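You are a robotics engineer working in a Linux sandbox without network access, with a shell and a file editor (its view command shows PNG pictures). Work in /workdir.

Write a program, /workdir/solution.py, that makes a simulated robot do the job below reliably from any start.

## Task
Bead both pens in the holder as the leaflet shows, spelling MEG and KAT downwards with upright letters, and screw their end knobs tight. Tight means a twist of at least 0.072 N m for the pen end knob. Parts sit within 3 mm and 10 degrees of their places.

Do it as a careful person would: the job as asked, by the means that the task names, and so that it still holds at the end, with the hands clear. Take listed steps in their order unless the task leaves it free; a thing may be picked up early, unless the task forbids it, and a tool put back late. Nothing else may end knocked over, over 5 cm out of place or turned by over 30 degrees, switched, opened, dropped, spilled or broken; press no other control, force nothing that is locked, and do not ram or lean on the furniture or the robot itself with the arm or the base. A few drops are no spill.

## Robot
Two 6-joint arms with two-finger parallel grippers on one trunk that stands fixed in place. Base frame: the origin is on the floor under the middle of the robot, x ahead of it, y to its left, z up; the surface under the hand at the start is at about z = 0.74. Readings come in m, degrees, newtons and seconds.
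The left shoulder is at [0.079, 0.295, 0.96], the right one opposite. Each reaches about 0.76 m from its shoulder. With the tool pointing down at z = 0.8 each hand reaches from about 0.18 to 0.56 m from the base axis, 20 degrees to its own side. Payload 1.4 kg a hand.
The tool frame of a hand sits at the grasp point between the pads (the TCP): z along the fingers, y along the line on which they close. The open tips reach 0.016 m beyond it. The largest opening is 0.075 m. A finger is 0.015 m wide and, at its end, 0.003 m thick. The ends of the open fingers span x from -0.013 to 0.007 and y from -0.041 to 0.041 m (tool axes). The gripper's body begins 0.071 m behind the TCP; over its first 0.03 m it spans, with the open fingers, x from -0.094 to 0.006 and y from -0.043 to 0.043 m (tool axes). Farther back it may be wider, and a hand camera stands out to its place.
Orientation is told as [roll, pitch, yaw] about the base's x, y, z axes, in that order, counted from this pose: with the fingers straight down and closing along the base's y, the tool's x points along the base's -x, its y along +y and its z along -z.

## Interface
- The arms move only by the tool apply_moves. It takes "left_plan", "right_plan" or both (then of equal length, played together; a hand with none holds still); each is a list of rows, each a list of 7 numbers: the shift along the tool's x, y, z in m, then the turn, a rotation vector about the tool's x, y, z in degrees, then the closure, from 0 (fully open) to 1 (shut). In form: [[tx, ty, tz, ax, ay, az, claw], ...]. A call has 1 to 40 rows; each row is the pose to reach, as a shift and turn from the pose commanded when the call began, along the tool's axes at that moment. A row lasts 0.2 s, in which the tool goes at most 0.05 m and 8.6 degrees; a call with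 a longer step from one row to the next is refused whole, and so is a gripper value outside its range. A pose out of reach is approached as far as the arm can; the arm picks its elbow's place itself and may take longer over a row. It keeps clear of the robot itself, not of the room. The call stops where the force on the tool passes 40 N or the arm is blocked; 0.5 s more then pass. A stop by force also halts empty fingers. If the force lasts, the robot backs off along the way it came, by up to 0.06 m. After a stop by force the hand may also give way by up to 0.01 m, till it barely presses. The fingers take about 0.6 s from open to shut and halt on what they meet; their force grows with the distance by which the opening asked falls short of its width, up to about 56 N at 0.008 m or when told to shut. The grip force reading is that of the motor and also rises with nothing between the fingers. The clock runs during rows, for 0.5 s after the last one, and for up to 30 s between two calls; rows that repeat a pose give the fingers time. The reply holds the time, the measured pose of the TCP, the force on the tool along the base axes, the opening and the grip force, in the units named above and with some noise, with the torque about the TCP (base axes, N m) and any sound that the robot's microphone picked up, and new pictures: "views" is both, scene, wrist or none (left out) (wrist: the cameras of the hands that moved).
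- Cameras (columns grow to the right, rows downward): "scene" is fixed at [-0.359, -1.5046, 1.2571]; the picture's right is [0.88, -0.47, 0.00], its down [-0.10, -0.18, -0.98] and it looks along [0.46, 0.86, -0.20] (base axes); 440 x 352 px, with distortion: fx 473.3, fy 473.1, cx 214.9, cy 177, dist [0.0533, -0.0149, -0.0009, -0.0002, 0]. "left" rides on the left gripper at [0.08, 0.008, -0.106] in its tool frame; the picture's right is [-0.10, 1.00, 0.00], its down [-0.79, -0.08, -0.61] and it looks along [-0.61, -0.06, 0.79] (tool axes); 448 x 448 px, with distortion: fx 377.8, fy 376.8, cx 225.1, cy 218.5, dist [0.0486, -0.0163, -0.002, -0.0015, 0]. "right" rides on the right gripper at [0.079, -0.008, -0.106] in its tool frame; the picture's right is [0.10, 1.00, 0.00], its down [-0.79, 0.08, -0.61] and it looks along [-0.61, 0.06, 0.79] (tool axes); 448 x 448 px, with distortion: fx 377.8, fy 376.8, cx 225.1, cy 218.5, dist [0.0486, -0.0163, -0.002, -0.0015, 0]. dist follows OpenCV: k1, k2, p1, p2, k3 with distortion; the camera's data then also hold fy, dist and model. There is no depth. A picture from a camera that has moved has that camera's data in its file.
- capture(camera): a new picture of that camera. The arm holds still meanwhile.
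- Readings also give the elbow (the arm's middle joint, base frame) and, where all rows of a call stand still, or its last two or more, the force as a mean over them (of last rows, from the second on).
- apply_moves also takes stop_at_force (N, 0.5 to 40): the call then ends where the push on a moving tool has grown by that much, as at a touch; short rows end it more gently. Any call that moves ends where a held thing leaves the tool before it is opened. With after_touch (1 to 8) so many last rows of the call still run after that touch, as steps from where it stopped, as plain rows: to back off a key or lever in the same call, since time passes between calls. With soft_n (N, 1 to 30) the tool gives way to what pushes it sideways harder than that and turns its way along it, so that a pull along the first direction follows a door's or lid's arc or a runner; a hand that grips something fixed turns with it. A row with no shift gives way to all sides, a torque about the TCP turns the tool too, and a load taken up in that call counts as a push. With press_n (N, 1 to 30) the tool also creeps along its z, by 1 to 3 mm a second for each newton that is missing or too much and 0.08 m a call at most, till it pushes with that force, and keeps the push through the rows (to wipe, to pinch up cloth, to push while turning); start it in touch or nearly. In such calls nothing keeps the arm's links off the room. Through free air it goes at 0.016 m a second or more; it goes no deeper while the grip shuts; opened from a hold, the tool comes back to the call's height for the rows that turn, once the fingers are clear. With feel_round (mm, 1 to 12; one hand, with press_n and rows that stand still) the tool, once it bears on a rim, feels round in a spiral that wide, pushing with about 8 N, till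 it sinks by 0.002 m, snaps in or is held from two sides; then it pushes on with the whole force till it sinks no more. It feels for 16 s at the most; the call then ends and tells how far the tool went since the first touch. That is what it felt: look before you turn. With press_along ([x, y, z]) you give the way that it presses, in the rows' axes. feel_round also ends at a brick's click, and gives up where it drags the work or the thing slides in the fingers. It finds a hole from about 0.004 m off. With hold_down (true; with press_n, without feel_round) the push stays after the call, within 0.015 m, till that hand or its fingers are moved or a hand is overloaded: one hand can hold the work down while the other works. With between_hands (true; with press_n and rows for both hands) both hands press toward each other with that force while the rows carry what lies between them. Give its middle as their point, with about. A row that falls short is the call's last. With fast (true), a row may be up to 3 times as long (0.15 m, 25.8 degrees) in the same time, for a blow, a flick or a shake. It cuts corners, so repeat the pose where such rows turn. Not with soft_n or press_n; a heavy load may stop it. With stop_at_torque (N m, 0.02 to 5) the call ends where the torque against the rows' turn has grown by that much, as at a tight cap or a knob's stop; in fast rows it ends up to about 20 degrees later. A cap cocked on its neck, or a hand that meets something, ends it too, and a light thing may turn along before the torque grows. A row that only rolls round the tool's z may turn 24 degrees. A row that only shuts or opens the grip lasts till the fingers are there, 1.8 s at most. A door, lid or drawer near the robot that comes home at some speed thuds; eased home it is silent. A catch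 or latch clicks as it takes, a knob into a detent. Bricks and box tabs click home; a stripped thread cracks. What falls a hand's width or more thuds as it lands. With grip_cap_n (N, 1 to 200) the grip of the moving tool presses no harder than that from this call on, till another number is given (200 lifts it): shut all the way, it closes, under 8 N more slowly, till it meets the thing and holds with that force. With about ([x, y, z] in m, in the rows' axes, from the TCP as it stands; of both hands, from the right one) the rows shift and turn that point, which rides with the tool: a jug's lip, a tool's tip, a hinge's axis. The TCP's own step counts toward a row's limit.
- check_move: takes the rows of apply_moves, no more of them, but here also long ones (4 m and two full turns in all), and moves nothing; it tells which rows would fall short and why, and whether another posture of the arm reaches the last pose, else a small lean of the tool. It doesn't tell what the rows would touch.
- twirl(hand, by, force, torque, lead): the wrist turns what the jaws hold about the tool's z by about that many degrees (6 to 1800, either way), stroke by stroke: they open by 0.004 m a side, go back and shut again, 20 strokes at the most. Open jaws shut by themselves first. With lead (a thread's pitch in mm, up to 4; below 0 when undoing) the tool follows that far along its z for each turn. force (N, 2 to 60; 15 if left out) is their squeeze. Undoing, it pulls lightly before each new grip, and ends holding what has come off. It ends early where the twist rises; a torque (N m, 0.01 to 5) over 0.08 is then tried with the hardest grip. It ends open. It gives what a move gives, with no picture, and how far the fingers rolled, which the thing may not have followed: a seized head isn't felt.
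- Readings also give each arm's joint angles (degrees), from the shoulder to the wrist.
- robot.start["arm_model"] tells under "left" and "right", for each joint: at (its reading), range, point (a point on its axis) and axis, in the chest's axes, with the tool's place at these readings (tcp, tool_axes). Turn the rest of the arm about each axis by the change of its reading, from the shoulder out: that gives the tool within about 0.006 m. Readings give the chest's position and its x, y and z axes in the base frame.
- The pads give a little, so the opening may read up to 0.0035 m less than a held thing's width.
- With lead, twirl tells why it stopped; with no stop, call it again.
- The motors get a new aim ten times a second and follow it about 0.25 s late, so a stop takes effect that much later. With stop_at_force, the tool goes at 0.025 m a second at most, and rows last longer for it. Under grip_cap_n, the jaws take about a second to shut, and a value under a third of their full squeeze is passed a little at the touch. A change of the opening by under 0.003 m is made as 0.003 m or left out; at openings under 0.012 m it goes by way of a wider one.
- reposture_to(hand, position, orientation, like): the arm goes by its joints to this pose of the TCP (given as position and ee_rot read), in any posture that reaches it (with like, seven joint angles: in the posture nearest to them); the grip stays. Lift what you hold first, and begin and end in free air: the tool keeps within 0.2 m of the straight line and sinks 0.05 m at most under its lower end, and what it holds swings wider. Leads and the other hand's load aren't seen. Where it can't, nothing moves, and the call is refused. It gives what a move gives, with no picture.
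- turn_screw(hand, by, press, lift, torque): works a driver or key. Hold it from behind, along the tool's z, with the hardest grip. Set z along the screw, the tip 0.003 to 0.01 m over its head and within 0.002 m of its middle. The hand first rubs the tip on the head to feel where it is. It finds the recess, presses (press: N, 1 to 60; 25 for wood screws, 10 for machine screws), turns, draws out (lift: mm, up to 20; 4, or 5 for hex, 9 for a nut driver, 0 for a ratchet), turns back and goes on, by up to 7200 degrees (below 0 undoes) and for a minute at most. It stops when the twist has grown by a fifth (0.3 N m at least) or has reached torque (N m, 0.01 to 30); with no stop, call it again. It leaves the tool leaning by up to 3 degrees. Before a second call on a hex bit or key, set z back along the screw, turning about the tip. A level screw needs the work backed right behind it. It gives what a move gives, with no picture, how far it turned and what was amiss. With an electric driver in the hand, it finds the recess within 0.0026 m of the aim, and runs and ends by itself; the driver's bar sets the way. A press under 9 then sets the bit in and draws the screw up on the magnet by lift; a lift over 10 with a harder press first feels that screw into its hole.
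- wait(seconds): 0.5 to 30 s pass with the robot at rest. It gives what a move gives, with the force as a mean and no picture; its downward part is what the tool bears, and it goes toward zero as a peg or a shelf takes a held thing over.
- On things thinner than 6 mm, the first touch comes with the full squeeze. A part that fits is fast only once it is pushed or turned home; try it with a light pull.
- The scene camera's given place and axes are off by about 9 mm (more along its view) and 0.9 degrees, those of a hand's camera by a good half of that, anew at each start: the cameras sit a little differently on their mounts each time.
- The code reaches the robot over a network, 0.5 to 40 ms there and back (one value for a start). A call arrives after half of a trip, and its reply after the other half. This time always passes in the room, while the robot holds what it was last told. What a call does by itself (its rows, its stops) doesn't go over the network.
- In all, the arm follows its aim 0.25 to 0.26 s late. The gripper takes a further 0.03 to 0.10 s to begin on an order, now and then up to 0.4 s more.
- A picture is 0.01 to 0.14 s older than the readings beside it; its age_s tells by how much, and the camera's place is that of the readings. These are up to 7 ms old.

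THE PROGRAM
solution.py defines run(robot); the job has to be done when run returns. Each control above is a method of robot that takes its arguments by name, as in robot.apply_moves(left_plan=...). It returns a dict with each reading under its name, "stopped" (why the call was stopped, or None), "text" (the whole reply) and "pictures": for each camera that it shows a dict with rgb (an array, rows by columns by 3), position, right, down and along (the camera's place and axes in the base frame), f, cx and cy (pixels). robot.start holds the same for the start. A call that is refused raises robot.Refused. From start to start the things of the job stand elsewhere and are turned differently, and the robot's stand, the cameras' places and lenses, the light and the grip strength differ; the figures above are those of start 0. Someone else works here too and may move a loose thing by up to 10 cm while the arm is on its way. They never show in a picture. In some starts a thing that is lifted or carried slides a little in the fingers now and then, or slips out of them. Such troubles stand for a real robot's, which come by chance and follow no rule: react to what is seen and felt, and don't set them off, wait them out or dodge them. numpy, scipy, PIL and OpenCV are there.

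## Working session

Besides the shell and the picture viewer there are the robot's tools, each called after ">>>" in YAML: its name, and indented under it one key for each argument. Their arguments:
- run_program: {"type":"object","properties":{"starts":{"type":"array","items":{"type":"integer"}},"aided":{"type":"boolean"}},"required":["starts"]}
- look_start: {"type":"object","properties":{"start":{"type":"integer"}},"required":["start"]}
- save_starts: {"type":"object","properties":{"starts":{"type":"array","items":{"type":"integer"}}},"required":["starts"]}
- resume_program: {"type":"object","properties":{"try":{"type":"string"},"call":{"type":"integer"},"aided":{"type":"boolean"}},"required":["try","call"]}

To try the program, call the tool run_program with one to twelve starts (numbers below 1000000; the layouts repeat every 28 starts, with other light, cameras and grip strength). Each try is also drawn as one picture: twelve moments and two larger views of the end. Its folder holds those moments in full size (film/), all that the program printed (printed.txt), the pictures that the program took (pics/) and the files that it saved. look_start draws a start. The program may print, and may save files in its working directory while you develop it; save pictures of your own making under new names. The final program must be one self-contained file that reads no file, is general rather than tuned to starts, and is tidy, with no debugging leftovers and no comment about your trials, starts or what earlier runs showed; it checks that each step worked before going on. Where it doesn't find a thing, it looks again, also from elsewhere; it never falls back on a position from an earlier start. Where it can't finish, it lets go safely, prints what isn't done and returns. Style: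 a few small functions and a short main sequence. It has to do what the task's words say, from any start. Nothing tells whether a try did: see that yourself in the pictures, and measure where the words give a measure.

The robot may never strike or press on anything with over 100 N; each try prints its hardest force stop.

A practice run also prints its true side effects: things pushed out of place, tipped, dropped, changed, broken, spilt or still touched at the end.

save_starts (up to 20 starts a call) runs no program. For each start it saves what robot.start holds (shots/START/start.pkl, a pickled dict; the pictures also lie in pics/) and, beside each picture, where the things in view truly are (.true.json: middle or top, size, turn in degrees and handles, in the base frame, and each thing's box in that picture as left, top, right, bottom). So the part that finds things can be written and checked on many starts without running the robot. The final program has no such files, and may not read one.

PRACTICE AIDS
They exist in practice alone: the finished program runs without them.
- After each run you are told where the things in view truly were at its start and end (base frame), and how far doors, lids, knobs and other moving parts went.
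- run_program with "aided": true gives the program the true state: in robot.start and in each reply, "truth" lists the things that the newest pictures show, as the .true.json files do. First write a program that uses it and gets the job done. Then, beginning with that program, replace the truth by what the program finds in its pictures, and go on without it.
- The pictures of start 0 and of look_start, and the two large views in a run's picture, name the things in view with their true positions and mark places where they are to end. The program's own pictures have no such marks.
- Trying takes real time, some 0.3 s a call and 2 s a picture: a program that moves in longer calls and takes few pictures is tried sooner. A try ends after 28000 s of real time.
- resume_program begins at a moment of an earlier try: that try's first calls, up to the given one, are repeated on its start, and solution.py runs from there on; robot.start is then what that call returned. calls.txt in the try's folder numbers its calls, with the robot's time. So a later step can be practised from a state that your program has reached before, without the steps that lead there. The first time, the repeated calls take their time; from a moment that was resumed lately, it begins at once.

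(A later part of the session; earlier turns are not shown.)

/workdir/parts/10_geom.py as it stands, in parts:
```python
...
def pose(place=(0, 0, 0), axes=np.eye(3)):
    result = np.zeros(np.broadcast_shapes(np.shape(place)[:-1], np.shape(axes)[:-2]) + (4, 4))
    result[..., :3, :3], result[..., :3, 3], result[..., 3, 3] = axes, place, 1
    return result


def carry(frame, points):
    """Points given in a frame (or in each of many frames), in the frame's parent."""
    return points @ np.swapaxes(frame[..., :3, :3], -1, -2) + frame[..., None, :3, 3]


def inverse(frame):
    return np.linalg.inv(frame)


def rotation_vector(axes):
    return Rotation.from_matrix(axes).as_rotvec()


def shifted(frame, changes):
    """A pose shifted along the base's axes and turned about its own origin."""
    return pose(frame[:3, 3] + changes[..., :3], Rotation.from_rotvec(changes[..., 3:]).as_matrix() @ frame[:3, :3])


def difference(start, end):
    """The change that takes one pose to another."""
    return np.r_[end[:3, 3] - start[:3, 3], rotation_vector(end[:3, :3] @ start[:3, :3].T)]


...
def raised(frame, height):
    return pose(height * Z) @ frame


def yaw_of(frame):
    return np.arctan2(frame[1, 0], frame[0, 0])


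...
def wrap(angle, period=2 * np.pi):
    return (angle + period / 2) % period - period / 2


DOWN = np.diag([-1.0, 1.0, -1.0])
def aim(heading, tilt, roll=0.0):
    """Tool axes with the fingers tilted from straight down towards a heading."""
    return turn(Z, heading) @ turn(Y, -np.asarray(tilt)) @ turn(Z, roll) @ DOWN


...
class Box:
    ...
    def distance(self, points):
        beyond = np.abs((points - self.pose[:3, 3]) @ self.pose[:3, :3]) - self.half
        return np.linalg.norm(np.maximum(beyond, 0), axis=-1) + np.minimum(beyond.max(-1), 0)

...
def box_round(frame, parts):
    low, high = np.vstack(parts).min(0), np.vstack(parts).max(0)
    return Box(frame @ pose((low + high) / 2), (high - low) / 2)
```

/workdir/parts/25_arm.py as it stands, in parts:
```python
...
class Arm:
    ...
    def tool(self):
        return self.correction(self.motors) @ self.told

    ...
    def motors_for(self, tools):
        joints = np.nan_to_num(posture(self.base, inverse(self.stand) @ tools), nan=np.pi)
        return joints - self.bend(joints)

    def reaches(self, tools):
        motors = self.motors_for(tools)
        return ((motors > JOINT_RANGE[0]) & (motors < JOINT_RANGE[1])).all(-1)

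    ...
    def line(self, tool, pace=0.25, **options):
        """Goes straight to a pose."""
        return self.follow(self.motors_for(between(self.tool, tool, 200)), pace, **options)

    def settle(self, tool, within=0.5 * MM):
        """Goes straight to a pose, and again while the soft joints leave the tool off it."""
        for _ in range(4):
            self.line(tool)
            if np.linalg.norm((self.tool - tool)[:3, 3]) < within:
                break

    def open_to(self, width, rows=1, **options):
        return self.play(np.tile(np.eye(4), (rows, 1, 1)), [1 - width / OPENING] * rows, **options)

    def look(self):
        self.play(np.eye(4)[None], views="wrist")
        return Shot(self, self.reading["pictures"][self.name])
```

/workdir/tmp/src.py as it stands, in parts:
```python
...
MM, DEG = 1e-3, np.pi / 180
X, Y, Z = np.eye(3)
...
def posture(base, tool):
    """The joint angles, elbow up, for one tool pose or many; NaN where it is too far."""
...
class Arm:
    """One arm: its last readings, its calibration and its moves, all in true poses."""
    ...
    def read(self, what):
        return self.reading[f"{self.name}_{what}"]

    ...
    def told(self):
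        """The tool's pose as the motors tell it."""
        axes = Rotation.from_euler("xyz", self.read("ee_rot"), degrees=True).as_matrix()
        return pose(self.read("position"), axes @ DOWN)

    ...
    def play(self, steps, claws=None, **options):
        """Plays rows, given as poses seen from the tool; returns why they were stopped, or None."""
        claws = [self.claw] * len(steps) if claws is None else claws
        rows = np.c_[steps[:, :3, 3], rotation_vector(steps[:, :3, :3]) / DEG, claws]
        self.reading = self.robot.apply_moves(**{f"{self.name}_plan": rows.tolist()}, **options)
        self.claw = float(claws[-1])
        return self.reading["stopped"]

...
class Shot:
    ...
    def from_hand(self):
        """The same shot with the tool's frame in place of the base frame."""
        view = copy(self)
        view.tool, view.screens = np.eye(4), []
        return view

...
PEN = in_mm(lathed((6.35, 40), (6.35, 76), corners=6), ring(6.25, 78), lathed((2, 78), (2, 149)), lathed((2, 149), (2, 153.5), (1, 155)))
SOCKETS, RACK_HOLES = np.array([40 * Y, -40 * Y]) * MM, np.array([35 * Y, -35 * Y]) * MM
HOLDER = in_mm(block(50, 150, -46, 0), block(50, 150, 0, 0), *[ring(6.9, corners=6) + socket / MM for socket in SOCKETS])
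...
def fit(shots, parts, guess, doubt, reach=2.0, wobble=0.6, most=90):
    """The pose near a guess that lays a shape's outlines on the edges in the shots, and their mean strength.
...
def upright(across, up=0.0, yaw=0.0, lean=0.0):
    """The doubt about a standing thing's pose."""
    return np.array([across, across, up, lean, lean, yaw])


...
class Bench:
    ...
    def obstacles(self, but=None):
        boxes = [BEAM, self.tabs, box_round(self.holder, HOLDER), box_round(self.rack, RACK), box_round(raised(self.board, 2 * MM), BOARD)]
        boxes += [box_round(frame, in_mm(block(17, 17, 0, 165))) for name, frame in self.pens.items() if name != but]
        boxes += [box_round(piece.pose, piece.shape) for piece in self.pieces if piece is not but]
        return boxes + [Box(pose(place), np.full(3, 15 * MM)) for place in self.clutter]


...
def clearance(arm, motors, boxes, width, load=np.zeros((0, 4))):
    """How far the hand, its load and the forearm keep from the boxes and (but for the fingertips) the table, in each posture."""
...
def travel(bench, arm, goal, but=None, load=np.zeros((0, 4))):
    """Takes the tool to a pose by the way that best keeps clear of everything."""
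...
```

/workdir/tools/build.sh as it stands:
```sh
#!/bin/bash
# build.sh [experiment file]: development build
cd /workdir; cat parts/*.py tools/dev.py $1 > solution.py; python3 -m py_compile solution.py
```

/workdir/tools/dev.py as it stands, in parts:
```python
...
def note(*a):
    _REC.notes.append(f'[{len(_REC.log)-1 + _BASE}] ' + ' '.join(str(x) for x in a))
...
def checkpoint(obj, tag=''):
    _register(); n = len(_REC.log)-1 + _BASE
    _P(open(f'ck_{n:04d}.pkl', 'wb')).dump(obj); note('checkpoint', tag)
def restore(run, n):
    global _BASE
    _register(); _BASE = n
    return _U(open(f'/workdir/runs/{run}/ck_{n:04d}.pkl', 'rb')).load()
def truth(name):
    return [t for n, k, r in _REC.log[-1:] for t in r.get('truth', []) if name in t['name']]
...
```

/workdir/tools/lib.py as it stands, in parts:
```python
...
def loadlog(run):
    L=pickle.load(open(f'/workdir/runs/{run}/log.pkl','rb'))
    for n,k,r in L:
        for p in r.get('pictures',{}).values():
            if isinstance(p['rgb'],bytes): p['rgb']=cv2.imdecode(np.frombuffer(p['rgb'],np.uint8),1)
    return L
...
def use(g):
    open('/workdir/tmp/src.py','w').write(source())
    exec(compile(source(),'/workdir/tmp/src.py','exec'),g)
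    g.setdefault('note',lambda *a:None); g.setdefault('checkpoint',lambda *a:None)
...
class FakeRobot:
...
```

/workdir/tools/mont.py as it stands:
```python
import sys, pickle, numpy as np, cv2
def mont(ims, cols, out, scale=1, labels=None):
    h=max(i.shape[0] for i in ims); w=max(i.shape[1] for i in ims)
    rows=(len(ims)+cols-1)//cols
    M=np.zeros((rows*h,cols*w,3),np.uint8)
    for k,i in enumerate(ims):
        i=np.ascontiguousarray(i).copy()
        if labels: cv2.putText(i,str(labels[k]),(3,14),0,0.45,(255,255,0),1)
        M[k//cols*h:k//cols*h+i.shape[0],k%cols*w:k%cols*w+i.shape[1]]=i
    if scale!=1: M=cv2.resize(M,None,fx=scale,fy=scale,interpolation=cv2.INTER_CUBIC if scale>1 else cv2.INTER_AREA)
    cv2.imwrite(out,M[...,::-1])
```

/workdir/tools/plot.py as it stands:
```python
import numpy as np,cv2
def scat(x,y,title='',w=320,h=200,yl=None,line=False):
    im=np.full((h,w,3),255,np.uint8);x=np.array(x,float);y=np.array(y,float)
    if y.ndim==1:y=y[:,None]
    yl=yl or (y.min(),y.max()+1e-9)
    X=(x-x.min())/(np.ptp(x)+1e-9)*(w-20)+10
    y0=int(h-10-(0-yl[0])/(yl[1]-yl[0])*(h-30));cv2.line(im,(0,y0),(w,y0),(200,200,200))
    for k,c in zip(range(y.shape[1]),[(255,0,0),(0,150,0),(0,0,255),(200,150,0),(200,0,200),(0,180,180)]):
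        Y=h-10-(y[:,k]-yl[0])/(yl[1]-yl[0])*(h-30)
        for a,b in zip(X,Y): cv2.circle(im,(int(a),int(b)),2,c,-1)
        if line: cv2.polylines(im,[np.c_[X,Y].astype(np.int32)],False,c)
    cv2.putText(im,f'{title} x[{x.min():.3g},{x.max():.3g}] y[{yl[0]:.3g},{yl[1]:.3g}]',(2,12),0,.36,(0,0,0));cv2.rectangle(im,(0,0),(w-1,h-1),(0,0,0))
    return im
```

```bash
cd /workdir; cat > tools/t31.py <<'E'
from lib import *
use(globals())
run=sys.argv[1];L=loadlog(run);a=Arm(FakeRobot(L[0][2]),'left');cmd=a.told;last=posture(a.base,cmd);lq=last
for i,(n,k,r) in enumerate(L):
    if 'left_plan' not in k: continue
    row=np.array(k['left_plan'][-1]);cmd=cmd@pose(row[:3],Rotation.from_rotvec(row[3:6]*DEG).as_matrix());a.reading=r
    qc=posture(a.base,cmd);q=posture(a.base,a.told)
    if i>=int(sys.argv[2]) and i<=int(sys.argv[3]): print(i,len(k['left_plan']),'dcmd',((qc-last)/DEG).round(2),'dq',((q-lq)/DEG).round(2),'err',((qc-q)/DEG).round(2),r['left_force'],r['left_moment'])
    last=qc;lq=q
E
python3 tools/t31.py 012_start55 20 32 | cut -c1-220;python3 tools/t31.py 012_start55 64 88 | cut -c1-220
```

```text
20 8 dcmd [-12.84  -5.49   9.29  10.59   0.81  69.14] dq [-12.91  -5.34   9.5   10.3    1.23  69.16] err [ 0.04  0.2  -0.85  0.65 -0.12  0.19] [-0.4, 1.2, -1.2] [-0.04, -0.01, -0.03]
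21 1 dcmd [0. 0. 0. 0. 0. 0.] dq [ 0.03  0.06 -0.12  0.08 -0.1  -0.02] err [ 0.01  0.14 -0.72  0.57 -0.02  0.21] [1.8, -0.8, -0.1] [-0.05, -0.02, -0.02]
22 7 dcmd [ 20.3   -1.35   4.1    0.05 -11.9  -60.03] dq [ 20.42  -1.58   4.21   0.01 -11.82 -59.65] err [-0.11  0.37 -0.83  0.61 -0.1  -0.17] [9.2, -4.4, 1.6] [0.06, 0.04, 0.04]
23 1 dcmd [0. 0. 0. 0. 0. 0.] dq [-0.11  0.1  -0.37  0.3   0.1  -0.19] err [-0.    0.27 -0.47  0.32 -0.19  0.02] [5.0, -2.3, 2.8] [0.04, 0.02, 0.03]
24 7 dcmd [ -6.64 -58.12  69.72 -52.79   8.    -6.48] dq [ -6.19 -57.6   69.34 -52.49   7.47  -6.44] err [-0.46 -0.24 -0.08  0.02  0.33 -0.02] [2.9, -0.9, 2.1] [0.03, 0.07, -0.02]
25 1 dcmd [0. 0. 0. 0. 0. 0.] dq [-0.01 -0.02  0.03 -0.02  0.01  0.01] err [-0.44 -0.22 -0.12  0.03  0.33 -0.03] [2.4, -1.3, 1.3] [0.02, 0.04, -0.02]
26 10 dcmd [ -4.45  28.4  -31.92  42.56   0.11  66.97] dq [ -5.11  28.04 -31.97  42.51   0.65  66.86] err [ 0.22  0.14 -0.06  0.08 -0.22  0.09] [3.2, -1.1, 0.8] [-0.02, 0.04, -0.02]
27 1 dcmd [0. 0. 0. 0. 0. 0.] dq [ 0.03  0.02  0.01 -0.01 -0.1  -0.02] err [ 0.19  0.12 -0.07  0.08 -0.13  0.11] [0.3, 0.4, -0.2] [0.01, -0.01, -0.04]
28 6 dcmd [-10.1    6.72 -11.3    6.87  -8.21 -29.22] dq [ -9.89   6.77 -11.46   7.01  -8.18 -29.12] err [-0.01  0.06  0.09 -0.05 -0.15  0.01] [-2.3, 3.4, -2.1] [0.01, -0.05, 0.06]
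29 1 dcmd [0. 0. 0. 0. 0. 0.] dq [-0.02 -0.05  0.05 -0.06  0.07  0.02] err [ 0.01  0.11  0.04  0.01 -0.22 -0.02] [-2.1, 2.5, -1.4] [-0.03, -0.01, 0.03]
30 7 dcmd [ 27.34 -22.86  26.37  -7.87  -2.13 -72.55] dq [ 27.65 -22.61  26.74  -7.97  -2.32 -72.98] err [-0.29 -0.14 -0.32  0.11 -0.04  0.42] [2.0, -0.4, 1.8] [0.05, 0.04, 0.09]
31 1 dcmd [0. 0. 0. 0. 0. 0.] dq [-0.01 -0.02 -0.    0.03  0.    0.01] err [-0.29 -0.11 -0.32  0.09 -0.04  0.41] [1.6, -0.8, 1.0] [0.02, 0.01, 0.04]
32 7 dcmd [ 18.83 -21.52  -4.97  15.47   2.28  26.22] dq [ 18.69 -21.26  -5.64  15.71   1.99  26.14] err [-0.14 -0.38  0.34 -0.15  0.25  0.49] [1.4, 0.6, 1.7] [0.01, -0.04, -0.08]
64 14 dcmd [-45.16  78.84 -25.05 -39.72  -1.43  12.45] dq [-45.53  77.72 -23.09 -40.87  -1.08  12.94] err [ 0.22  0.74 -1.62  1.   -0.09  0.  ] [0.6, -0.6, 1.2] [-0.02, 0.03, -0.01]
65 1 dcmd [-0.07  0.65 -1.62  1.14 -0.31 -0.1 ] dq [ 0.18  1.11 -2.15  1.3  -0.68 -0.17] err [-0.03  0.28 -1.09  0.84  0.27  0.08] [-3.0, 4.1, 1.1] [-0.03, -0.03, 0.01]
66 1 dcmd [-0.25 -0.48  0.56 -0.17  0.37  0.08] dq [-0.32 -0.09 -0.14  0.32  0.39  0.22] err [ 0.04 -0.1  -0.38  0.35  0.25 -0.07] [-1.4, 2.5, -0.5] [-0.05, 0.01, -0.01]
67 1 dcmd [ 0.07 -0.39  0.71 -0.49 -0.03 -0.15] dq [ 0.04 -0.49  0.81 -0.61  0.07 -0.05] err [ 0.07  0.   -0.48  0.46  0.15 -0.17] [2.6, -3.0, -1.3] [0.0, 0.0, 0.0]
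68 4 dcmd [ 0.02  0.77  0.17 -0.82 -0.09 -0.09] dq [-0.02  0.29  0.3  -0.69  0.02  0.02] err [ 0.11  0.48 -0.61  0.32  0.04 -0.27] [-0.3, 1.0, 0.8] [-0.02, 0.05, -0.03]
69 3 dcmd [ 0.03  0.71 -0.06 -0.44 -0.12 -0.1 ] dq [ 0.09  1.2  -0.68 -0.03 -0.22 -0.49] err [ 0.04  0.    0.01 -0.08  0.14  0.12] [-1.2, 0.5, 0.8] [0.04, 0.01, 0.0]
70 2 dcmd [-0.07 -0.25  0.7  -0.72  0.1   0.39] dq [-0.11 -0.29  0.86 -0.85  0.17  0.51] err [ 0.09  0.04 -0.14  0.06  0.07  0.  ] [2.0, -2.5, -2.0] [-0.03, 0.01, 0.0]
71 1 dcmd [ 0.04  0.27 -0.08 -0.17 -0.07 -0.11] dq [ 0.02  0.15 -0.28  0.14 -0.   -0.02] err [ 0.1   0.16  0.06 -0.25 -0.   -0.08] [-3.1, 3.3, 1.0] [0.01, -0.01, 0.02]
72 3 dcmd [ 0.01  0.36  0.26 -0.6  -0.07 -0.08] dq [ 0.04  0.48  0.03 -0.51 -0.   -0.04] err [ 0.08  0.04  0.29 -0.34 -0.07 -0.13] [-1.0, 1.8, 1.7] [0.03, 0.01, -0.02]
73 2 dcmd [-0.03  0.12  0.3  -0.4  -0.07 -0.04] dq [-0.02  0.02  0.2  -0.22  0.    0.02] err [ 0.07  0.15  0.39 -0.51 -0.14 -0.19] [-1.1, 1.1, 3.8] [-0.02, -0.02, -0.02]
74 2 dcmd [-0.01  0.34  0.15 -0.47 -0.07 -0.06] dq [-0.   -0.14  0.41 -0.39 -0.07  0.  ] err [ 0.06  0.63  0.13 -0.59 -0.14 -0.25] [5.0, -4.4, 10.0] [0.06, 0.06, 0.04]
75 3 dcmd [-0.02  0.73 -0.21 -0.37  0.   -0.05] dq [ 0.09  0.73 -1.    0.94 -0.26 -0.18] err [-0.05  0.62  0.92 -1.91  0.12 -0.12] [-1.9, 2.1, 14.5] [-0.01, -0.11, 0.09]
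76 1 dcmd [0. 0. 0. 0. 0. 0.] dq [ 0.01  0.01 -0.03  0.01 -0.   -0.01] err [-0.06  0.61  0.94 -1.92  0.12 -0.11] [-1.6, 0.4, 14.6] [-0.03, -0.15, 0.03]
77 5 dcmd [-0.03 -4.66 -0.66  4.8   0.26  0.05] dq [ 0.02 -3.68 -0.14  3.01  0.08 -0.02] err [-0.1  -0.38  0.42 -0.13  0.3  -0.04] [6.1, -5.6, -2.4] [-0.02, 0.02, 0.06]
78 7 dcmd [ -6.13  -7.68  19.42 -39.74  11.2    3.79] dq [ -6.32  -8.27  20.02 -39.83  11.37   3.74] err [ 0.09  0.21 -0.18 -0.03  0.13  0.01] [1.0, -0.1, 2.3] [0.04, 0.07, 0.03]
79 1 dcmd [ 0.2   0.53 -0.54  0.1  -0.13  0.18] dq [ 0.27  0.9  -0.86  0.06 -0.01  0.22] err [ 0.02 -0.15  0.14  0.    0.01 -0.03] [-2.6, 2.5, 0.5] [-0.03, -0.01, -0.06]
80 1 dcmd [-0.07 -0.37  0.32  0.04 -0.12 -0.03] dq [-0.07 -0.08  0.27  0.03  0.02  0.01] err [ 0.01 -0.44  0.19  0.01 -0.13 -0.07] [1.9, -2.6, -1.6] [0.0, 0.0, -0.03]
81 1 dcmd [-0.   -0.28  0.05  0.01 -0.14 -0.04] dq [ 0.17 -0.4  -0.18  0.34 -0.43 -0.01] err [-0.16 -0.32  0.41 -0.33  0.16 -0.1 ] [0.4, -2.8, -1.3] [0.02, -0.04, 0.04]
82 1 dcmd [-0.17  0.12  0.23 -0.34  0.29 -0.03] dq [-0.13 -0.18  0.87 -0.88  0.07 -0.35] err [-0.2  -0.02 -0.23  0.21  0.39  0.22] [-2.1, 2.8, 0.2] [-0.03, -0.05, -0.05]
83 4 dcmd [-0.05  1.12 -0.44 -0.48  0.23  0.33] dq [-0.23  1.02 -0.64 -0.18  0.69  0.41] err [-0.02  0.08 -0.03 -0.09 -0.07  0.15] [-1.0, 2.8, 2.0] [0.04, 0.0, -0.01]
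84 2 dcmd [ 0.17  0.37  0.25 -0.64 -0.46 -0.07] dq [ 0.13  0.14  0.53 -0.87 -0.32  0.02] err [ 0.02  0.31 -0.31  0.15 -0.21  0.06] [0.1, -0.2, 1.7] [0.02, 0.0, 0.04]
85 2 dcmd [ 0.03  0.51 -0.22 -0.1  -0.13 -0.09] dq [ 0.01  0.81 -0.72  0.36 -0.25  0.07] err [ 0.04  0.02  0.19 -0.31 -0.1  -0.1 ] [-1.8, 2.2, 1.2] [0.0, -0.01, -0.02]
86 1 dcmd [ 0.02 -0.01  0.55 -0.8   0.11 -0.15] dq [ 0.01  0.03  0.56 -0.87  0.13 -0.31] err [ 0.06 -0.02  0.18 -0.24 -0.11  0.06] [-3.4, 4.5, 2.2] [-0.06, -0.05, -0.01]
87 1 dcmd [ 0.01  0.24  0.04 -0.26 -0.01  0.16] dq [ 0.08  0.07  0.02 -0.12 -0.09  0.01] err [-0.02  0.15  0.2  -0.39 -0.04  0.22] [-1.5, 0.9, 2.0] [0.04, 0.02, -0.02]
88 2 dcmd [-0.08  0.46  0.06 -0.47  0.08  0.16] dq [-0.07  0.21  0.01 -0.21  0.04  0.07] err [-0.02  0.41  0.25 -0.66  0.01  0.31] [-0.9, 0.4, 4.9] [-0.01, 0.07, -0.06]
```

```bash
cd /workdir; cat > tools/e2.py <<'E'
def experiment(robot):
    bench,shots=restore('012_start55',63)
    a=bench.left;a.claw=.8
    g=pose((.505,.04,.93),aim(0,30*DEG));travel(bench,a,g)
    R=a.told[:3,:3];p0=a.told[:3,3].copy();cmd=np.zeros(3)
    def rep(tag): note(tag,'cmd',cmd.round(1),'err',((a.told[:3,3]-p0)/MM-cmd).round(1),(rotation_vector(a.told[:3,:3]@R.T)/DEG).round(1),a.read('force'),a.read('moment'))
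    def step(d,n=1,still=0):
        rows=np.r_[np.linspace(0,1,n+1)[1:],[1]*still][:,None]*(R.T@d)*MM
        a.play(pose(rows));cmd[:]+=d
    for k in range(4): step(0*X);rep('still')
    for ax in (X,Y,Z):
        for sg in (1,-1):
            step(sg*6*ax);rep('step')
            for k in range(2): step(0*X);rep('  still')
    for ax in (X,Y,Z):
        for sg in (1,-1):
            for k in range(6): step(sg*.5*ax,1,1);rep('small')
    for k in range(3):
        step(20*Z,2,2);rep('up')
        for k in range(5): step(-4*Z,2,1);rep('down')
E
tools/build.sh tools/e2.py; tail -3 runs/012_start55/calls.txt; sed -n 62,65p runs/012_start55/calls.txt
```

```text
108 153.4 s apply_moves
109 154.9 s apply_moves
110 158.4 s apply_moves
62 76.5 s apply_moves
63 78.4 s apply_moves
64 106.5 s apply_moves
65 107.2 s apply_moves
```

>>> resume_program:
  try: "012_start55"
  call: 63

```text
start 55: the program ran to its end; ended at 151 s after 77 calls; force stops 0; side effects: none; picture: runs/013_start55/film.png
truly, at the start (base frame, m): pink pen middle [0.515, 0.157, 0.823], turned -108.0 degrees; white round bead middle [0.567, 0.06, 0.747], turned -146.0 degrees; green letter bead middle [0.355, -0.295, 0.747], turned -132.0 degrees; yellow letter bead middle [0.387, -0.197, 0.747], turned 137.0 degrees; red letter bead middle [0.427, 0.03, 0.747], turned -63.0 degrees; white round bead middle [0.638, -0.191, 0.747], turned -88.0 degrees; teal pen middle [0.45, 0.181, 0.823], turned -108.0 degrees; black round bead middle [0.388, 0.043, 0.747], turned 13.0 degrees; blue letter bead middle [0.31, -0.137, 0.747], turned -61.0 degrees; purple letter bead middle [0.627, -0.027, 0.747], turned 167.0 degrees; orange letter bead middle [0.644, -0.326, 0.747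], turned 63.0 degrees; black round bead middle [0.576, -0.079, 0.747], turned -62.0 degrees; pen end knob middle [0.478, -0.161, 0.756], turned 76.0 degrees; pen end knob middle [0.468, -0.244, 0.756], turned 90.0 degrees; pen rack middle [0.482, 0.168, 0.76], turned -108.0 degrees; teal round bead middle [0.507, -0.168, 0.755], turned 90.0 degrees
truly, at the end (base frame, m): pink pen middle [0.515, 0.157, 0.823], turned -108.0 degrees; white round bead middle [0.567, 0.06, 0.747], turned -146.0 degrees; green letter bead middle [0.355, -0.295, 0.747], turned -132.0 degrees; yellow letter bead middle [0.387, -0.197, 0.747], turned 137.0 degrees; red letter bead middle [0.427, 0.03, 0.747], turned -63.0 degrees; white round bead middle [0.638, -0.191, 0.747], turned -88.0 degrees; teal pen middle [0.45, 0.181, 0.823], turned -108.0 degrees; black round bead middle [0.388, 0.043, 0.747], turned 13.0 degrees; blue letter bead middle [0.31, -0.137, 0.747], turned -61.0 degrees; purple letter bead middle [0.627, -0.027, 0.747], turned 167.0 degrees; orange letter bead middle [0.644, -0.326, 0.747], turned 63.0 degrees; black round bead middle [0.576, -0.079, 0.747], turned -62.0 degrees; pen end knob middle [0.478, -0.161, 0.756], turned 76.0 degrees; pen end knob middle [0.468, -0.244, 0.756], turned 90.0 degrees; pen rack middle [0.482, 0.168, 0.76], turned -108.0 degrees; teal round bead middle [0.507, -0.168, 0.755], turned 90.0 degrees
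real 73 s; pictures 0
```

```bash
cd /workdir; cut -c1-120 runs/013_start55/notes.txt | sed 's/  */ /g'
```

```text
[63] travel left [0.505 0.04 0.93 ] gap 50
[65] still cmd [0. 0. 0.] err [0.5 0. 0.1] [0. 0. 0.] [-2.5, 0.8, -1.7] [-0.01, 0.02, -0.02]
[66] still cmd [0. 0. 0.] err [0.5 0. 0.1] [0. 0. 0.] [-1.9, 0.5, -0.9] [0.0, 0.03, -0.03]
[67] still cmd [0. 0. 0.] err [0.5 0. 0.1] [0. 0. 0.] [-1.9, 1.7, -0.7] [-0.04, 0.03, -0.02]
[68] still cmd [0. 0. 0.] err [0.5 0. 0.2] [0. 0. 0.] [-1.3, 0.2, -1.3] [-0.04, -0.01, 0.02]
[69] step cmd [6. 0. 0.] err [ 1.3 -0.6 1.7] [-0.1 -0.3 0.2] [-7.2, 3.7, -2.7] [0.0, -0.07, 0.05]
[70] still cmd [6. 0. 0.] err [ 1.4 -0.6 1.9] [-0.1 -0.3 0.3] [-4.0, 2.4, -1.2] [-0.02, -0.01, 0.04]
[71] still cmd [6. 0. 0.] err [ 1.4 -0.6 1.9] [-0.1 -0.3 0.3] [-5.1, 1.5, -2.3] [-0.02, -0.01, -0.01]
[72] step cmd [0. 0. 0.] err [ 0.9 -0.1 1.6] [0.1 0.1 0.2] [9.9, -5.3, 0.9] [0.02, 0.08, -0.07]
[73] still cmd [0. 0. 0.] err [0.9 0. 1.1] [0.1 0.1 0.1] [5.0, -2.1, 0.5] [0.02, 0.01, -0.02]
[74] still cmd [0. 0. 0.] err [0.8 0. 1.1] [0.1 0.1 0.1] [5.0, -1.7, 0.2] [0.01, 0.03, -0.03]
[75] step cmd [0. 6. 0.] err [ 2. -1. 2.] [ 0.1 -0. 0.3] [4.4, -3.1, 0.9] [-0.03, 0.04, 0.01]
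[76] still cmd [0. 6. 0.] err [ 2. -1. 1.9] [ 0.2 -0. 0.3] [3.7, -3.5, 0.6] [0.02, 0.03, 0.04]
[77] still cmd [0. 6. 0.] err [ 1.6 -0.8 1.8] [ 0.2 -0. 0.3] [4.5, -3.4, 0.1] [0.0, 0.04, 0.03]
[78] step cmd [0. 0. 0.] err [ 1.5 -0.6 3.4] [-0.1 -0.3 0.1] [-4.6, 3.2, -1.7] [0.0, -0.02, -0.02]
[79] still cmd [0. 0. 0.] err [ 1.9 -1.6 3.2] [-0.1 -0.3 0. ] [-4.1, 3.0, -1.6] [-0.01, -0.01, -0.01]
[80] still cmd [0. 0. 0.] err [ 1.9 -1.6 3.3] [-0.1 -0.3 0. ] [-3.6, 2.6, -0.8] [-0.01, -0.04, 0.0]
[81] step cmd [0. 0. 6.] err [ 2.4 -1.5 3.6] [-0.1 -0.2 0.1] [-5.5, 3.7, -1.7] [-0.01, -0.01, -0.05]
[82] still cmd [0. 0. 6.] err [ 2.4 -1.6 3.7] [-0.1 -0.3 0.1] [-2.9, 2.9, -0.6] [0.0, -0.02, -0.03]
[83] still cmd [0. 0. 6.] err [ 2.4 -1.6 3.7] [-0.1 -0.3 0.1] [-3.5, 2.7, -1.1] [-0.04, -0.01, -0.02]
[84] step cmd [0. 0. 0.] err [ 0.8 -1.2 2.5] [0.1 0.1 0.2] [5.8, -3.0, 0.8] [0.0, 0.04, -0.06]
[85] still cmd [0. 0. 0.] err [ 0.8 -1.1 2.4] [0.1 0.1 0.1] [4.6, -2.4, 1.0] [0.01, 0.04, -0.01]
[86] still cmd [0. 0. 0.] err [ 0.7 -1.1 2.4] [0.1 0.1 0.1] [3.7, -1.6, 1.4] [0.03, 0.04, -0.01]
[87] small cmd [0.5 0. 0. ] err [ 2.2 -1.8 4.2] [-0.1 -0.2 0.1] [-3.8, 3.5, -2.1] [-0.01, -0.01, -0.03]
[88] small cmd [1. 0. 0.] err [ 1.7 -1.8 4.2] [-0.1 -0.2 0.1] [-3.8, 2.7, -1.6] [-0.01, 0.0, -0.03]
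[89] small cmd [1.5 0. 0. ] err [ 2.3 -2. 3.8] [-0.1 -0.3 0.1] [-4.2, 2.6, -1.1] [0.02, -0.03, -0.04]
[90] small cmd [2. 0. 0.] err [ 1.9 -2. 3.8] [-0.1 -0.3 0.1] [-3.0, 2.2, -2.1] [-0.03, -0.02, -0.02]
[91] small cmd [2.5 0. 0. ] err [ 2.1 -2. 3.9] [-0. -0.1 0.2] [2.1, -2.6, 0.3] [0.02, -0.02, -0.01]
[92] small cmd [3. 0. 0.] err [ 1.6 -2. 3.8] [-0. -0.1 0.2] [1.8, -1.5, 0.2] [-0.04, 0.01, 0.02]
[93] small cmd [2.5 0. 0. ] err [ 2. -2. 3.8] [-0. -0.1 0.2] [1.5, -1.0, 1.2] [-0.01, 0.03, 0.0]
[94] small cmd [2. 0. 0.] err [ 2.3 -2.7 3.7] [-0. -0.1 0.1] [-2.4, 3.0, -0.1] [0.02, -0.02, -0.02]
[95] small cmd [1.5 0. 0. ] err [ 3. -1.8 3.6] [-0. -0.1 0.2] [1.6, -1.1, 0.8] [0.01, 0.02, 0.0]
[96] small cmd [1. 0. 0.] err [ 2.2 -1.2 2.1] [0.1 0.1 0.2] [3.9, -3.6, -0.6] [-0.02, 0.02, -0.04]
[97] small cmd [0.5 0. 0. ] err [ 2.3 -0.9 2.1] [0.1 0.1 0.2] [3.4, -2.3, 0.9] [0.01, 0.05, -0.01]
[98] small cmd [0. 0. 0.] err [ 2.4 -0.8 2. ] [0.1 0.1 0.3] [3.7, -3.4, 0.6] [0.03, -0.01, 0.02]
[99] small cmd [0. 0.5 0. ] err [ 2. -0.1 2. ] [0.1 0.1 0.3] [3.5, -1.0, 1.3] [0.0, 0.01, 0.01]
[100] small cmd [0. 1. 0.] err [ 2. -0.6 2. ] [0.1 0.1 0.3] [3.3, -3.0, 1.1] [0.0, 0.07, 0.0]
[101] small cmd [0. 1.5 0. ] err [ 2. -1.1 2. ] [0.1 0.1 0.3] [3.2, -3.1, 0.9] [-0.03, 0.02, 0.02]
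[102] small cmd [0. 2. 0.] err [ 2.9 -1.1 3. ] [ 0.1 -0.1 0.4] [5.4, -4.2, 1.3] [0.01, 0.02, -0.02]
[103] small cmd [0. 2.5 0. ] err [ 2.9 -1.6 2.8] [ 0.1 -0. 0.4] [3.0, -2.7, 0.3] [-0.03, 0.02, 0.03]
[104] small cmd [0. 3. 0.] err [ 2.7 -0.8 3.6] [ 0.1 -0.1 0.4] [4.5, -2.9, 1.8] [-0.01, -0.01, 0.01]
[105] small cmd [0. 2.5 0. ] err [ 3.2 -1.5 4.2] [-0. -0.2 0.3] [1.9, -1.4, 1.7] [0.01, 0.01, -0.02]
[106] small cmd [0. 2. 0.] err [ 4. -2.1 5.1] [-0.1 -0.3 0.2] [-4.0, 2.7, 0.0] [-0.01, -0.03, -0.02]
[107] small cmd [0. 1.5 0. ] err [ 4. -1.6 5.1] [-0.1 -0.3 0.2] [-3.0, 3.0, -1.7] [0.01, 0.02, -0.03]
[108] small cmd [0. 1. 0.] err [ 3.6 -1.7 3.8] [-0. -0.2 0.2] [-2.4, 1.6, -0.9] [0.02, -0.02, 0.01]
[109] small cmd [0. 0.5 0. ] err [ 3.6 -1.2 3.8] [-0. -0.2 0.2] [-2.7, 0.8, 0.2] [0.0, -0.01, 0.02]
[110] small cmd [0. 0. 0.] err [ 3.2 -2.2 4.6] [-0.1 -0.2 0. ] [-3.2, 2.8, -1.4] [-0.01, 0.0, 0.0]
[111] small cmd [0. 0. 0.5] err [ 3.5 -2.2 4.8] [-0.1 -0.3 0.1] [-3.4, 2.7, -0.8] [-0.02, -0.01, -0.04]
[112] small cmd [0. 0. 1.] err [ 3.6 -2.2 4.3] [-0.1 -0.3 0.1] [-3.4, 2.8, -0.6] [-0.01, -0.01, 0.0]
[113] small cmd [0. 0. 1.5] err [ 3.8 -1.1 3.7] [-0.1 -0.2 0.2] [-2.0, 2.4, 0.8] [0.01, 0.01, 0.01]
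[114] small cmd [0. 0. 2.] err [ 3.4 -2.2 3. ] [-0.1 -0.2 0.1] [-2.7, 1.6, -0.9] [-0.01, -0.03, -0.02]
[115] small cmd [0. 0. 2.5] err [ 3.5 -1.9 4. ] [-0.1 -0.2 0.1] [-3.3, 1.5, -0.4] [-0.04, -0.01, -0.03]
[116] small cmd [0. 0. 3.] err [ 3.6 -1.9 3.5] [-0.1 -0.2 0.1] [-4.0, 3.2, -0.8] [-0.02, -0.03, -0.03]
[117] small cmd [0. 0. 2.5] err [ 2.8 -1.6 2.7] [-0. -0.1 0.1] [2.4, -1.1, 1.4] [-0.03, 0.01, 0.01]
[118] small cmd [0. 0. 2.] err [ 2.8 -1.2 2.5] [ 0.1 -0. 0.2] [2.7, -1.6, 0.5] [-0.03, 0.04, -0.01]
[119] small cmd [0. 0. 1.5] err [ 2.1 -0.8 2. ] [0.1 0.1 0.2] [3.5, -2.3, 0.4] [0.01, 0.04, 0.0]
[120] small cmd [0. 0. 1.] err [ 2.6 -0.8 2.3] [ 0.1 -0. 0.3] [2.4, -1.1, 1.1] [0.01, 0.01, 0.01]
[121] small cmd [0. 0. 0.5] err [ 2.2 -0.4 1.8] [0.1 0.1 0.3] [3.0, -3.0, 0.6] [0.02, 0.03, -0.02]
[122] small cmd [0. 0. 0.] err [ 1.8 -0.4 1.3] [0.1 0.1 0.3] [3.2, -3.4, 0.7] [0.02, 0.03, 0.03]
[123] up cmd [ 0. 0. 20.] err [ 1.1 -0.3 0.6] [-0. -0.1 0.1] [-0.6, 0.8, -1.9] [-0.05, -0.03, -0.03]
[124] down cmd [ 0. 0. 16.] err [ 2.1 -0.6 3.4] [-0. -0.2 0.2] [-4.2, 3.6, -0.8] [0.02, 0.0, -0.01]
[125] down cmd [ 0. 0. 12.] err [ 1.8 -0.9 2.6] [-0. 0. 0.1] [-3.1, 2.4, -0.4] [0.03, 0.05, 0.0]
[126] down cmd [0. 0. 8.] err [ 1.9 -0.6 2.1] [ 0. -0. 0.2] [1.0, -0.5, 1.3] [0.0, -0.01, -0.05]
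[127] down cmd [0. 0. 4.] err [ 2.4 -1.4 3.7] [-0. -0.1 0.2] [1.3, 0.6, 1.0] [-0.01, 0.04, -0.02]
[128] down cmd [0. 0. 0.] err [ 2.2 -1.6 3.3] [-0. 0. 0.1] [2.0, -0.8, 0.2] [0.0, 0.01, -0.01]
[129] up cmd [ 0. 0. 20.] err [ 3.3 -1.4 2.9] [-0.1 -0.2 0.1] [-4.6, 2.7, -2.1] [0.02, -0.03, -0.06]
[130] down cmd [ 0. 0. 16.] err [ 2.9 -2. 4.1] [-0. -0.1 0.1] [0.1, -0.1, 1.2] [0.06, 0.02, -0.02]
[131] down cmd [ 0. 0. 12.] err [ 2.9 -1.7 3. ] [ 0. -0. 0.2] [2.3, -1.2, 1.2] [0.0, 0.02, -0.01]
[132] down cmd [0. 0. 8.] err [ 2.6 -1.1 2.4] [0.1 0.1 0.2] [3.5, -2.9, 0.4] [0.02, 0.02, 0.02]
[133] down cmd [0. 0. 4.] err [ 3.6 -0.5 3.3] [-0. -0.1 0.3] [0.9, -1.0, 1.1] [0.0, 0.02, 0.01]
[134] down cmd [0. 0. 0.] err [ 2.7 -1.4 3.8] [ 0.1 -0. 0.3] [2.7, -1.6, 0.8] [0.01, 0.05, -0.01]
[135] up cmd [ 0. 0. 20.] err [ 3.8 -2.4 4.3] [-0.1 -0.3 0.1] [-4.1, 2.6, -1.0] [-0.01, 0.02, 0.0]
[136] down cmd [ 0. 0. 16.] err [ 4.2 -1.9 4.6] [-0. -0.1 0.2] [0.3, -0.7, 0.6] [0.0, 0.02, -0.02]
[137] down cmd [ 0. 0. 12.] err [ 4.4 -0.9 2.3] [-0. -0. 0.3] [8.9, -6.0, 2.6] [0.06, 0.06, 0.01]
[138] down cmd [0. 0. 8.] err [ 3.3 -1.3 0.9] [0.2 0.1 0.2] [4.5, -3.7, 0.9] [0.02, 0.01, -0.05]
[139] down cmd [0. 0. 4.] err [ 2.3 -1.3 1.7] [0.1 0.1 0.2] [-5.7, 3.7, -2.3] [0.01, 0.0, 0.03]
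[140] down cmd [0. 0. 0.] err [ 2.3 -2.1 2.7] [ 0.1 -0. 0.2] [2.5, -2.1, 0.6] [0.01, 0.03, 0.02]
```

```bash
cd /workdir; cat > tools/t32.py <<'E'
from lib import *
use(globals())
L=loadlog('012_start55')[:64]+loadlog('013_start55')[1:];a=Arm(FakeRobot(L[0][2]),'left');cmd=a.told;last=posture(a.base,cmd);lq=a.motors
for i,(n,k,r) in enumerate(L):
    if 'left_plan' not in k: continue
    row=np.array(k['left_plan'][-1]);cmd=cmd@pose(row[:3],Rotation.from_rotvec(row[3:6]*DEG).as_matrix());a.reading=r
    qc=posture(a.base,cmd);q=a.motors
    if 84<=i<=105 or 123<=i<=134: print(i,round(r['t'],2),'dcmd',((qc-last)/DEG).round(2),'err',((q-qc)/DEG).round(1),((posture(a.base,a.told)-qc)/DEG).round(2))
    last=qc;lq=q
print(L[100][2]['text'])
E
python3 tools/t32.py | sed 's/  */ /g'
```

```text
84 96.0 dcmd [ 0. -0.06 1.47 -1.41 -0. -0. ] err [ 0. -0.3 0.7 -0.2 -0.1 -0. ] [-0.04 -0.29 0.58 -0.09 -0.11 0.03]
85 96.7 dcmd [0. 0. 0. 0. 0. 0.] err [ 0. -0.3 0.7 -0.2 -0.1 -0. ] [-0.02 -0.33 0.66 -0.17 -0.17 -0.08]
86 97.5 dcmd [0. 0. 0. 0. 0. 0.] err [ 0. -0.3 0.7 -0.2 -0.1 -0. ] [-0.03 -0.35 0.7 -0.18 -0.17 -0.07]
87 98.4 dcmd [ 0.03 0.12 -0.2 0.07 -0.01 -0.03] err [-0. -0.4 0.3 -0.2 -0.1 -0. ] [-0.01 -0.26 0.23 -0.13 -0.13 0. ]
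88 99.3 dcmd [ 0.03 0.12 -0.2 0.07 -0.01 -0.03] err [-0.1 -0.5 0.5 -0.3 -0.1 0. ] [-0.04 -0.38 0.44 -0.21 -0.11 0.03]
89 100.2 dcmd [ 0.03 0.12 -0.2 0.07 -0.01 -0.03] err [ 0. -0.3 0.3 -0.2 -0.1 0. ] [-0.04 -0.31 0.44 -0.38 -0.07 0.01]
90 101.1 dcmd [ 0.03 0.12 -0.2 0.08 -0.01 -0.03] err [-0. -0.4 0.5 -0.3 -0. 0.1] [-0.07 -0.41 0.61 -0.44 -0.06 0.03]
91 102.0 dcmd [ 0.03 0.12 -0.21 0.08 -0.01 -0.03] err [-0. -0.1 0.1 -0.1 -0. 0.1] [-0.05 -0.09 -0.02 0.1 -0.07 0.07]
92 102.9 dcmd [ 0.03 0.12 -0.21 0.08 -0.01 -0.03] err [-0.1 -0.3 0.3 -0.1 -0. 0.1] [-0.08 -0.21 0.21 -0. -0.05 0.1 ]
93 103.8 dcmd [-0.03 -0.12 0.21 -0.08 0.01 0.03] err [-0. -0.1 0.2 0. -0. 0.1] [-0.06 -0.11 0.04 0.06 -0.06 0.08]
94 104.7 dcmd [-0.03 -0.12 0.21 -0.08 0.01 0.03] err [-0.1 -0. -0.1 0.1 -0. 0.1] [-0.1 0.05 -0.22 0.14 -0.09 0.03]
95 105.7 dcmd [-0.03 -0.12 0.2 -0.08 0.01 0.03] err [ 0. 0.1 -0.2 0.1 -0.1 0. ] [ 0.03 0.1 -0.26 0.14 -0.1 0. ]
96 106.6 dcmd [-0.03 -0.12 0.2 -0.07 0.01 0.03] err [ 0. 0. 0.1 0. -0.1 0. ] [ 0.05 0.04 0.11 0.02 -0.16 -0.05]
97 107.5 dcmd [-0.03 -0.12 0.2 -0.07 0.01 0.03] err [ 0.1 -0.1 0.2 0. -0.1 -0. ] [ 0.09 0.02 0.15 -0. -0.17 -0.09]
98 108.4 dcmd [-0.03 -0.12 0.2 -0.07 0.01 0.03] err [ 0.1 -0. 0.3 -0. -0.1 -0. ] [ 0.1 0.04 0.13 0.02 -0.13 -0. ]
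99 109.3 dcmd [ 0.05 -0.08 0.14 -0.07 -0.02 -0.05] err [ 0.2 -0.2 0.5 -0.1 -0.1 0. ] [ 0.14 -0.17 0.48 -0.14 -0.15 -0.04]
100 110.2 dcmd [ 0.05 -0.08 0.14 -0.07 -0.02 -0.05] err [ 0.1 -0.1 0.3 -0.1 -0.1 0. ] [ 0.09 -0.08 0.34 -0.07 -0.13 0. ]
101 111.1 dcmd [ 0.05 -0.08 0.14 -0.07 -0.02 -0.05] err [ 0.1 0. 0.3 -0. -0. 0.1] [ 0.04 -0. 0.2 0. -0.11 0.05]
102 112.0 dcmd [ 0.05 -0.08 0.14 -0.07 -0.02 -0.05] err [ 0.1 -0. -0.1 0.1 -0. 0. ] [ 0.06 0.03 -0.03 0.03 0.02 0.08]
103 113.0 dcmd [ 0.05 -0.08 0.14 -0.07 -0.02 -0.05] err [ 0.1 0.1 -0.2 0.1 -0.1 0.1] [ 0.02 0.22 -0.32 0.24 -0.01 0.14]
104 113.9 dcmd [ 0.05 -0.08 0.14 -0.07 -0.02 -0.05] err [ 0.1 -0. -0.1 0.2 -0.1 0. ] [ 0.07 -0.06 -0.01 0.1 0.01 0.06]
105 114.8 dcmd [-0.05 0.08 -0.14 0.07 0.02 0.05] err [ 0.1 -0. -0.2 0.1 -0.1 -0. ] [ 0.05 0.02 -0.23 0.12 -0.02 0.05]
123 131.6 dcmd [-0.01 0.39 -5.21 4.82 0. 0.01] err [ 0.1 -0.7 1.8 -1.1 -0.1 -0.1] [ 0.07 -0.75 1.85 -1.16 -0.17 -0.13]
124 132.7 dcmd [ 0. -0.12 1.12 -1. -0. -0. ] err [ 0.1 -0.5 0.7 -0.3 -0.1 -0. ] [ 0.08 -0.44 0.72 -0.41 -0.08 -0.07]
125 133.8 dcmd [ 0. -0.1 1.08 -0.98 -0. -0. ] err [ 0.1 -0.3 0.7 -0.4 -0.1 -0. ] [ 0.07 -0.28 0.57 -0.26 -0.21 -0.11]
126 134.9 dcmd [ 0. -0.08 1.04 -0.96 -0. -0. ] err [ 0.1 -0.3 0.7 -0.3 -0.1 -0. ] [ 0.1 -0.29 0.69 -0.36 -0.18 -0.04]
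127 136.0 dcmd [ 0. -0.06 1. -0.95 -0. -0. ] err [ 0.1 -0.2 0.1 -0. -0.1 -0. ] [ 0.03 -0.11 0.07 0.02 -0.1 -0. ]
128 137.2 dcmd [ 0. -0.04 0.97 -0.93 -0. -0. ] err [ 0. -0. -0.1 0.2 -0.1 -0. ] [ 0.02 -0.05 0.02 0.07 -0.19 -0.06]
129 138.5 dcmd [-0.01 0.39 -5.21 4.82 0. 0.01] err [ 0.1 -0.1 0.3 -0.4 -0.1 -0.1] [ 0.11 -0.08 0.23 -0.34 -0.18 -0.11]
130 139.6 dcmd [ 0. -0.12 1.12 -1. -0. -0. ] err [ 0. 0.1 -0.3 0.3 -0.1 -0. ] [ 0.02 0.12 -0.41 0.24 -0.14 -0.08]
131 140.7 dcmd [ 0. -0.1 1.08 -0.98 -0. -0. ] err [ 0.1 0.2 -0.3 0.1 -0.1 -0. ] [ 0.05 0.16 -0.27 0.16 -0.16 0. ]
132 141.8 dcmd [ 0. -0.08 1.04 -0.96 -0. -0. ] err [ 0.1 0.2 -0.2 0.3 -0.1 -0. ] [ 0.09 0.12 -0.1 0.14 -0.17 -0.09]
133 142.9 dcmd [ 0. -0.06 1. -0.95 -0. -0. ] err [ 0.2 0. -0.1 0.1 -0.1 -0. ] [ 0.19 0.05 -0.11 0.02 -0.13 -0.06]
134 144.0 dcmd [ 0. -0.04 0.97 -0.93 -0. -0. ] err [ 0.1 0.1 -0.4 0.4 -0.1 -0. ] [ 0.04 0.12 -0.39 0.37 -0.06 0.03]
t: 110.2
left_position: [0.5098, 0.046, 0.9339]
left_ee_rot: [0.1, -30.3, -2.4]
left_force: [3.3, -3.0, 1.1]
left_moment: [0.0, 0.07, 0.0]
left_grip_width: 0.0153
left_grasp_force: 0.1
left_joint angles: [32.0, 40.3, 0.0, 62.5, 50.3, 104.6, 26.2]
left_elbow: [0.2219, 0.1991, 1.1609]
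right_position: [0.202, -0.3037, 1.0601]
right_ee_rot: [0.5, -15.2, 0.6]
right_force: [1.1, -0.4, 0.5]
right_moment: [-0.04, -0.03, 0.01]
right_grip_width: 0.0558
right_grasp_force: 0.0
right_joint angles: [-2.1, -28.2, 0.0, 105.9, 87.2, 88.8, -2.6]
right_elbow: [-0.0451, -0.2962, 1.1933]
left joints allow a turn about the tool's z of: [150.0, -90.0]
chest position: [0.0, 0.0002, 0.9601]
chest axes: [[1.0, 0.0, 0.0], [0.0, 1.0, 0.0], [0.0, 0.0, 1.0]]
```

```bash
cd /workdir
python3 - <<'E'
p='/workdir/parts/25_arm.py';s=open(p).read()
a=s.index('    def settle(');b=s.index('    def open_to(')
s=s[:a]+'''    def settle(self, tool, within=0.6 * MM, tries=8):
        """Goes straight to a pose, and nudges the tool while the soft joints leave it off; its height counts half."""
        self.line(tool)
        for _ in range(tries):
            change = difference(self.tool, tool)
            if np.linalg.norm(change[:3] * [1, 1, 0.5]) < within:
                break
            self.line(shifted(self.tool, 0.6 * change))

'''+s[b:]
open(p,'w').write(s)
E
cat > parts/70_pens.py <<'E'
# ---------------------------------------------------------------- the pens

PEN_PAD, PEN_GRIP = np.array([1, 0, 6]) * MM, 55 * MM


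def tool_at(point, axes, pad):
    """The tool poses with some axes that put a point of the pads at a point in the room."""
    return pose(point - (axes @ pad[..., None])[..., 0], axes)


def choose(bench, arm, tools, costs, width, but, lift=25 * MM):
    """The cheapest of some tool poses, counting nearness to other things there and above, and its cost."""
    pairs = np.array([tools, raised(tools, lift)])
    usable = arm.reaches(pairs.reshape(-1, 4, 4)).reshape(2, -1).all(0)
    if not usable.any():
        return None, np.inf
    motors = arm.motors_for(pairs[:, usable].reshape(-1, 4, 4))
    gaps = clearance(arm, motors, bench.obstacles(but), width).reshape(2, -1).min(0)
    costs = np.where(gaps > MM, costs[usable] + 20 * np.exp(-gaps / (3 * MM)), np.inf)
    return tools[usable][np.argmin(costs)], costs.min()


def pen_grasp(bench, name):
    pen, arm = bench.pens[name], bench.left
    flats, skews, tilts = (values.ravel() * DEG for values in np.meshgrid(np.arange(0, 360, 60), [0, -10, 10, -18, 18], [45, 50]))
    point = carry(pen, PEN_GRIP * Z[None])[0]
    headings = yaw_of(pen) + flats + skews
    askew = wrap(headings - np.arctan2(*(point - arm.base)[1::-1]))
    tools = tool_at(point, aim(headings, tilts), PEN_PAD)
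    return choose(bench, arm, tools, askew ** 2 + 3 * np.abs(skews) + tilts, 30 * MM, name)


E
cat > tools/e3.py <<'E'
def experiment(robot):
    bench,shots=restore('012_start55',63)
    a=bench.left
    for _ in range(2):
        todo=[n for n in ('pink','teal') if box_round(bench.holder,HOLDER).distance(bench.pens[n][:3,3])>0]
        name=min(todo,key=lambda n:pen_grasp(bench,n)[1]);g,c=pen_grasp(bench,name);note(name,c,g[:3,3],yaw_of(g@pose(axes=DOWN))/DEG)
        a.claw=1-30/75;travel(bench,a,raised(g,.02),but=name);s1=a.look()
        a.settle(g);s2=a.look()
        pen,st=fit([s1,s2],PEN,bench.pens[name],upright(MM,MM,0,.5*DEG),reach=4);note('pen moved',difference(bench.pens[name],pen)/MM,st)
        g=shifted(g,np.r_[difference(bench.pens[name],pen)[:3],0,0,0]);a.settle(g)
        a.open_to(0);held=inverse(a.tool)@pen;note('grip',a.read('grip_width'),a.read('grasp_force'),a.read('force'),held)
        a.line(raised(a.tool,.055),pace=.2);note('lifted',a.read('grip_width'),a.read('force'));s3=a.look()
        h2,st=fit([s3.from_hand()],PEN,held,[MM,.5*MM,MM,DEG,2*DEG,DEG],reach=4);note('in hand',difference(held,h2)/MM,st,truth(name+' pen'))
        del bench.pens[name]
        sock=carry(bench.holder,SOCKETS)[0 if name=='pink' else 1]
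        tilt=np.arccos(-g[2,2]);axes=aim(yaw_of(bench.holder),tilt);foot=held[:3,3]*[1,0,1]
        goal=tool_at(sock,axes,foot)
        load=np.c_[carry(held,np.linspace(0,.155,12)[:,None]*Z),np.full(12,.007)]
        travel(bench,a,raised(goal,.015),load=load);s4=a.look()
        checkpoint((bench,held,goal,name),'over socket')
        for k in range(12):
            st=a.line(raised(goal,.005-.004*k),stop_at_force=12)
            note('down',((a.tool-goal)[:3,3]/MM).round(1),a.read('force'),st)
            if k in (1,3):a.look()
            if st: break
        a.look();pen=a.tool@held;a.open_to(.03);a.look();bench.pens[name]=pen;note(pen,truth(name+' pen'))
        a.line(a.tool@pose((0,0,-.03)));a.look()
    checkpoint((bench,shots),'pens in')
E
tools/build.sh tools/e3.py
```

```text
(no output)
```

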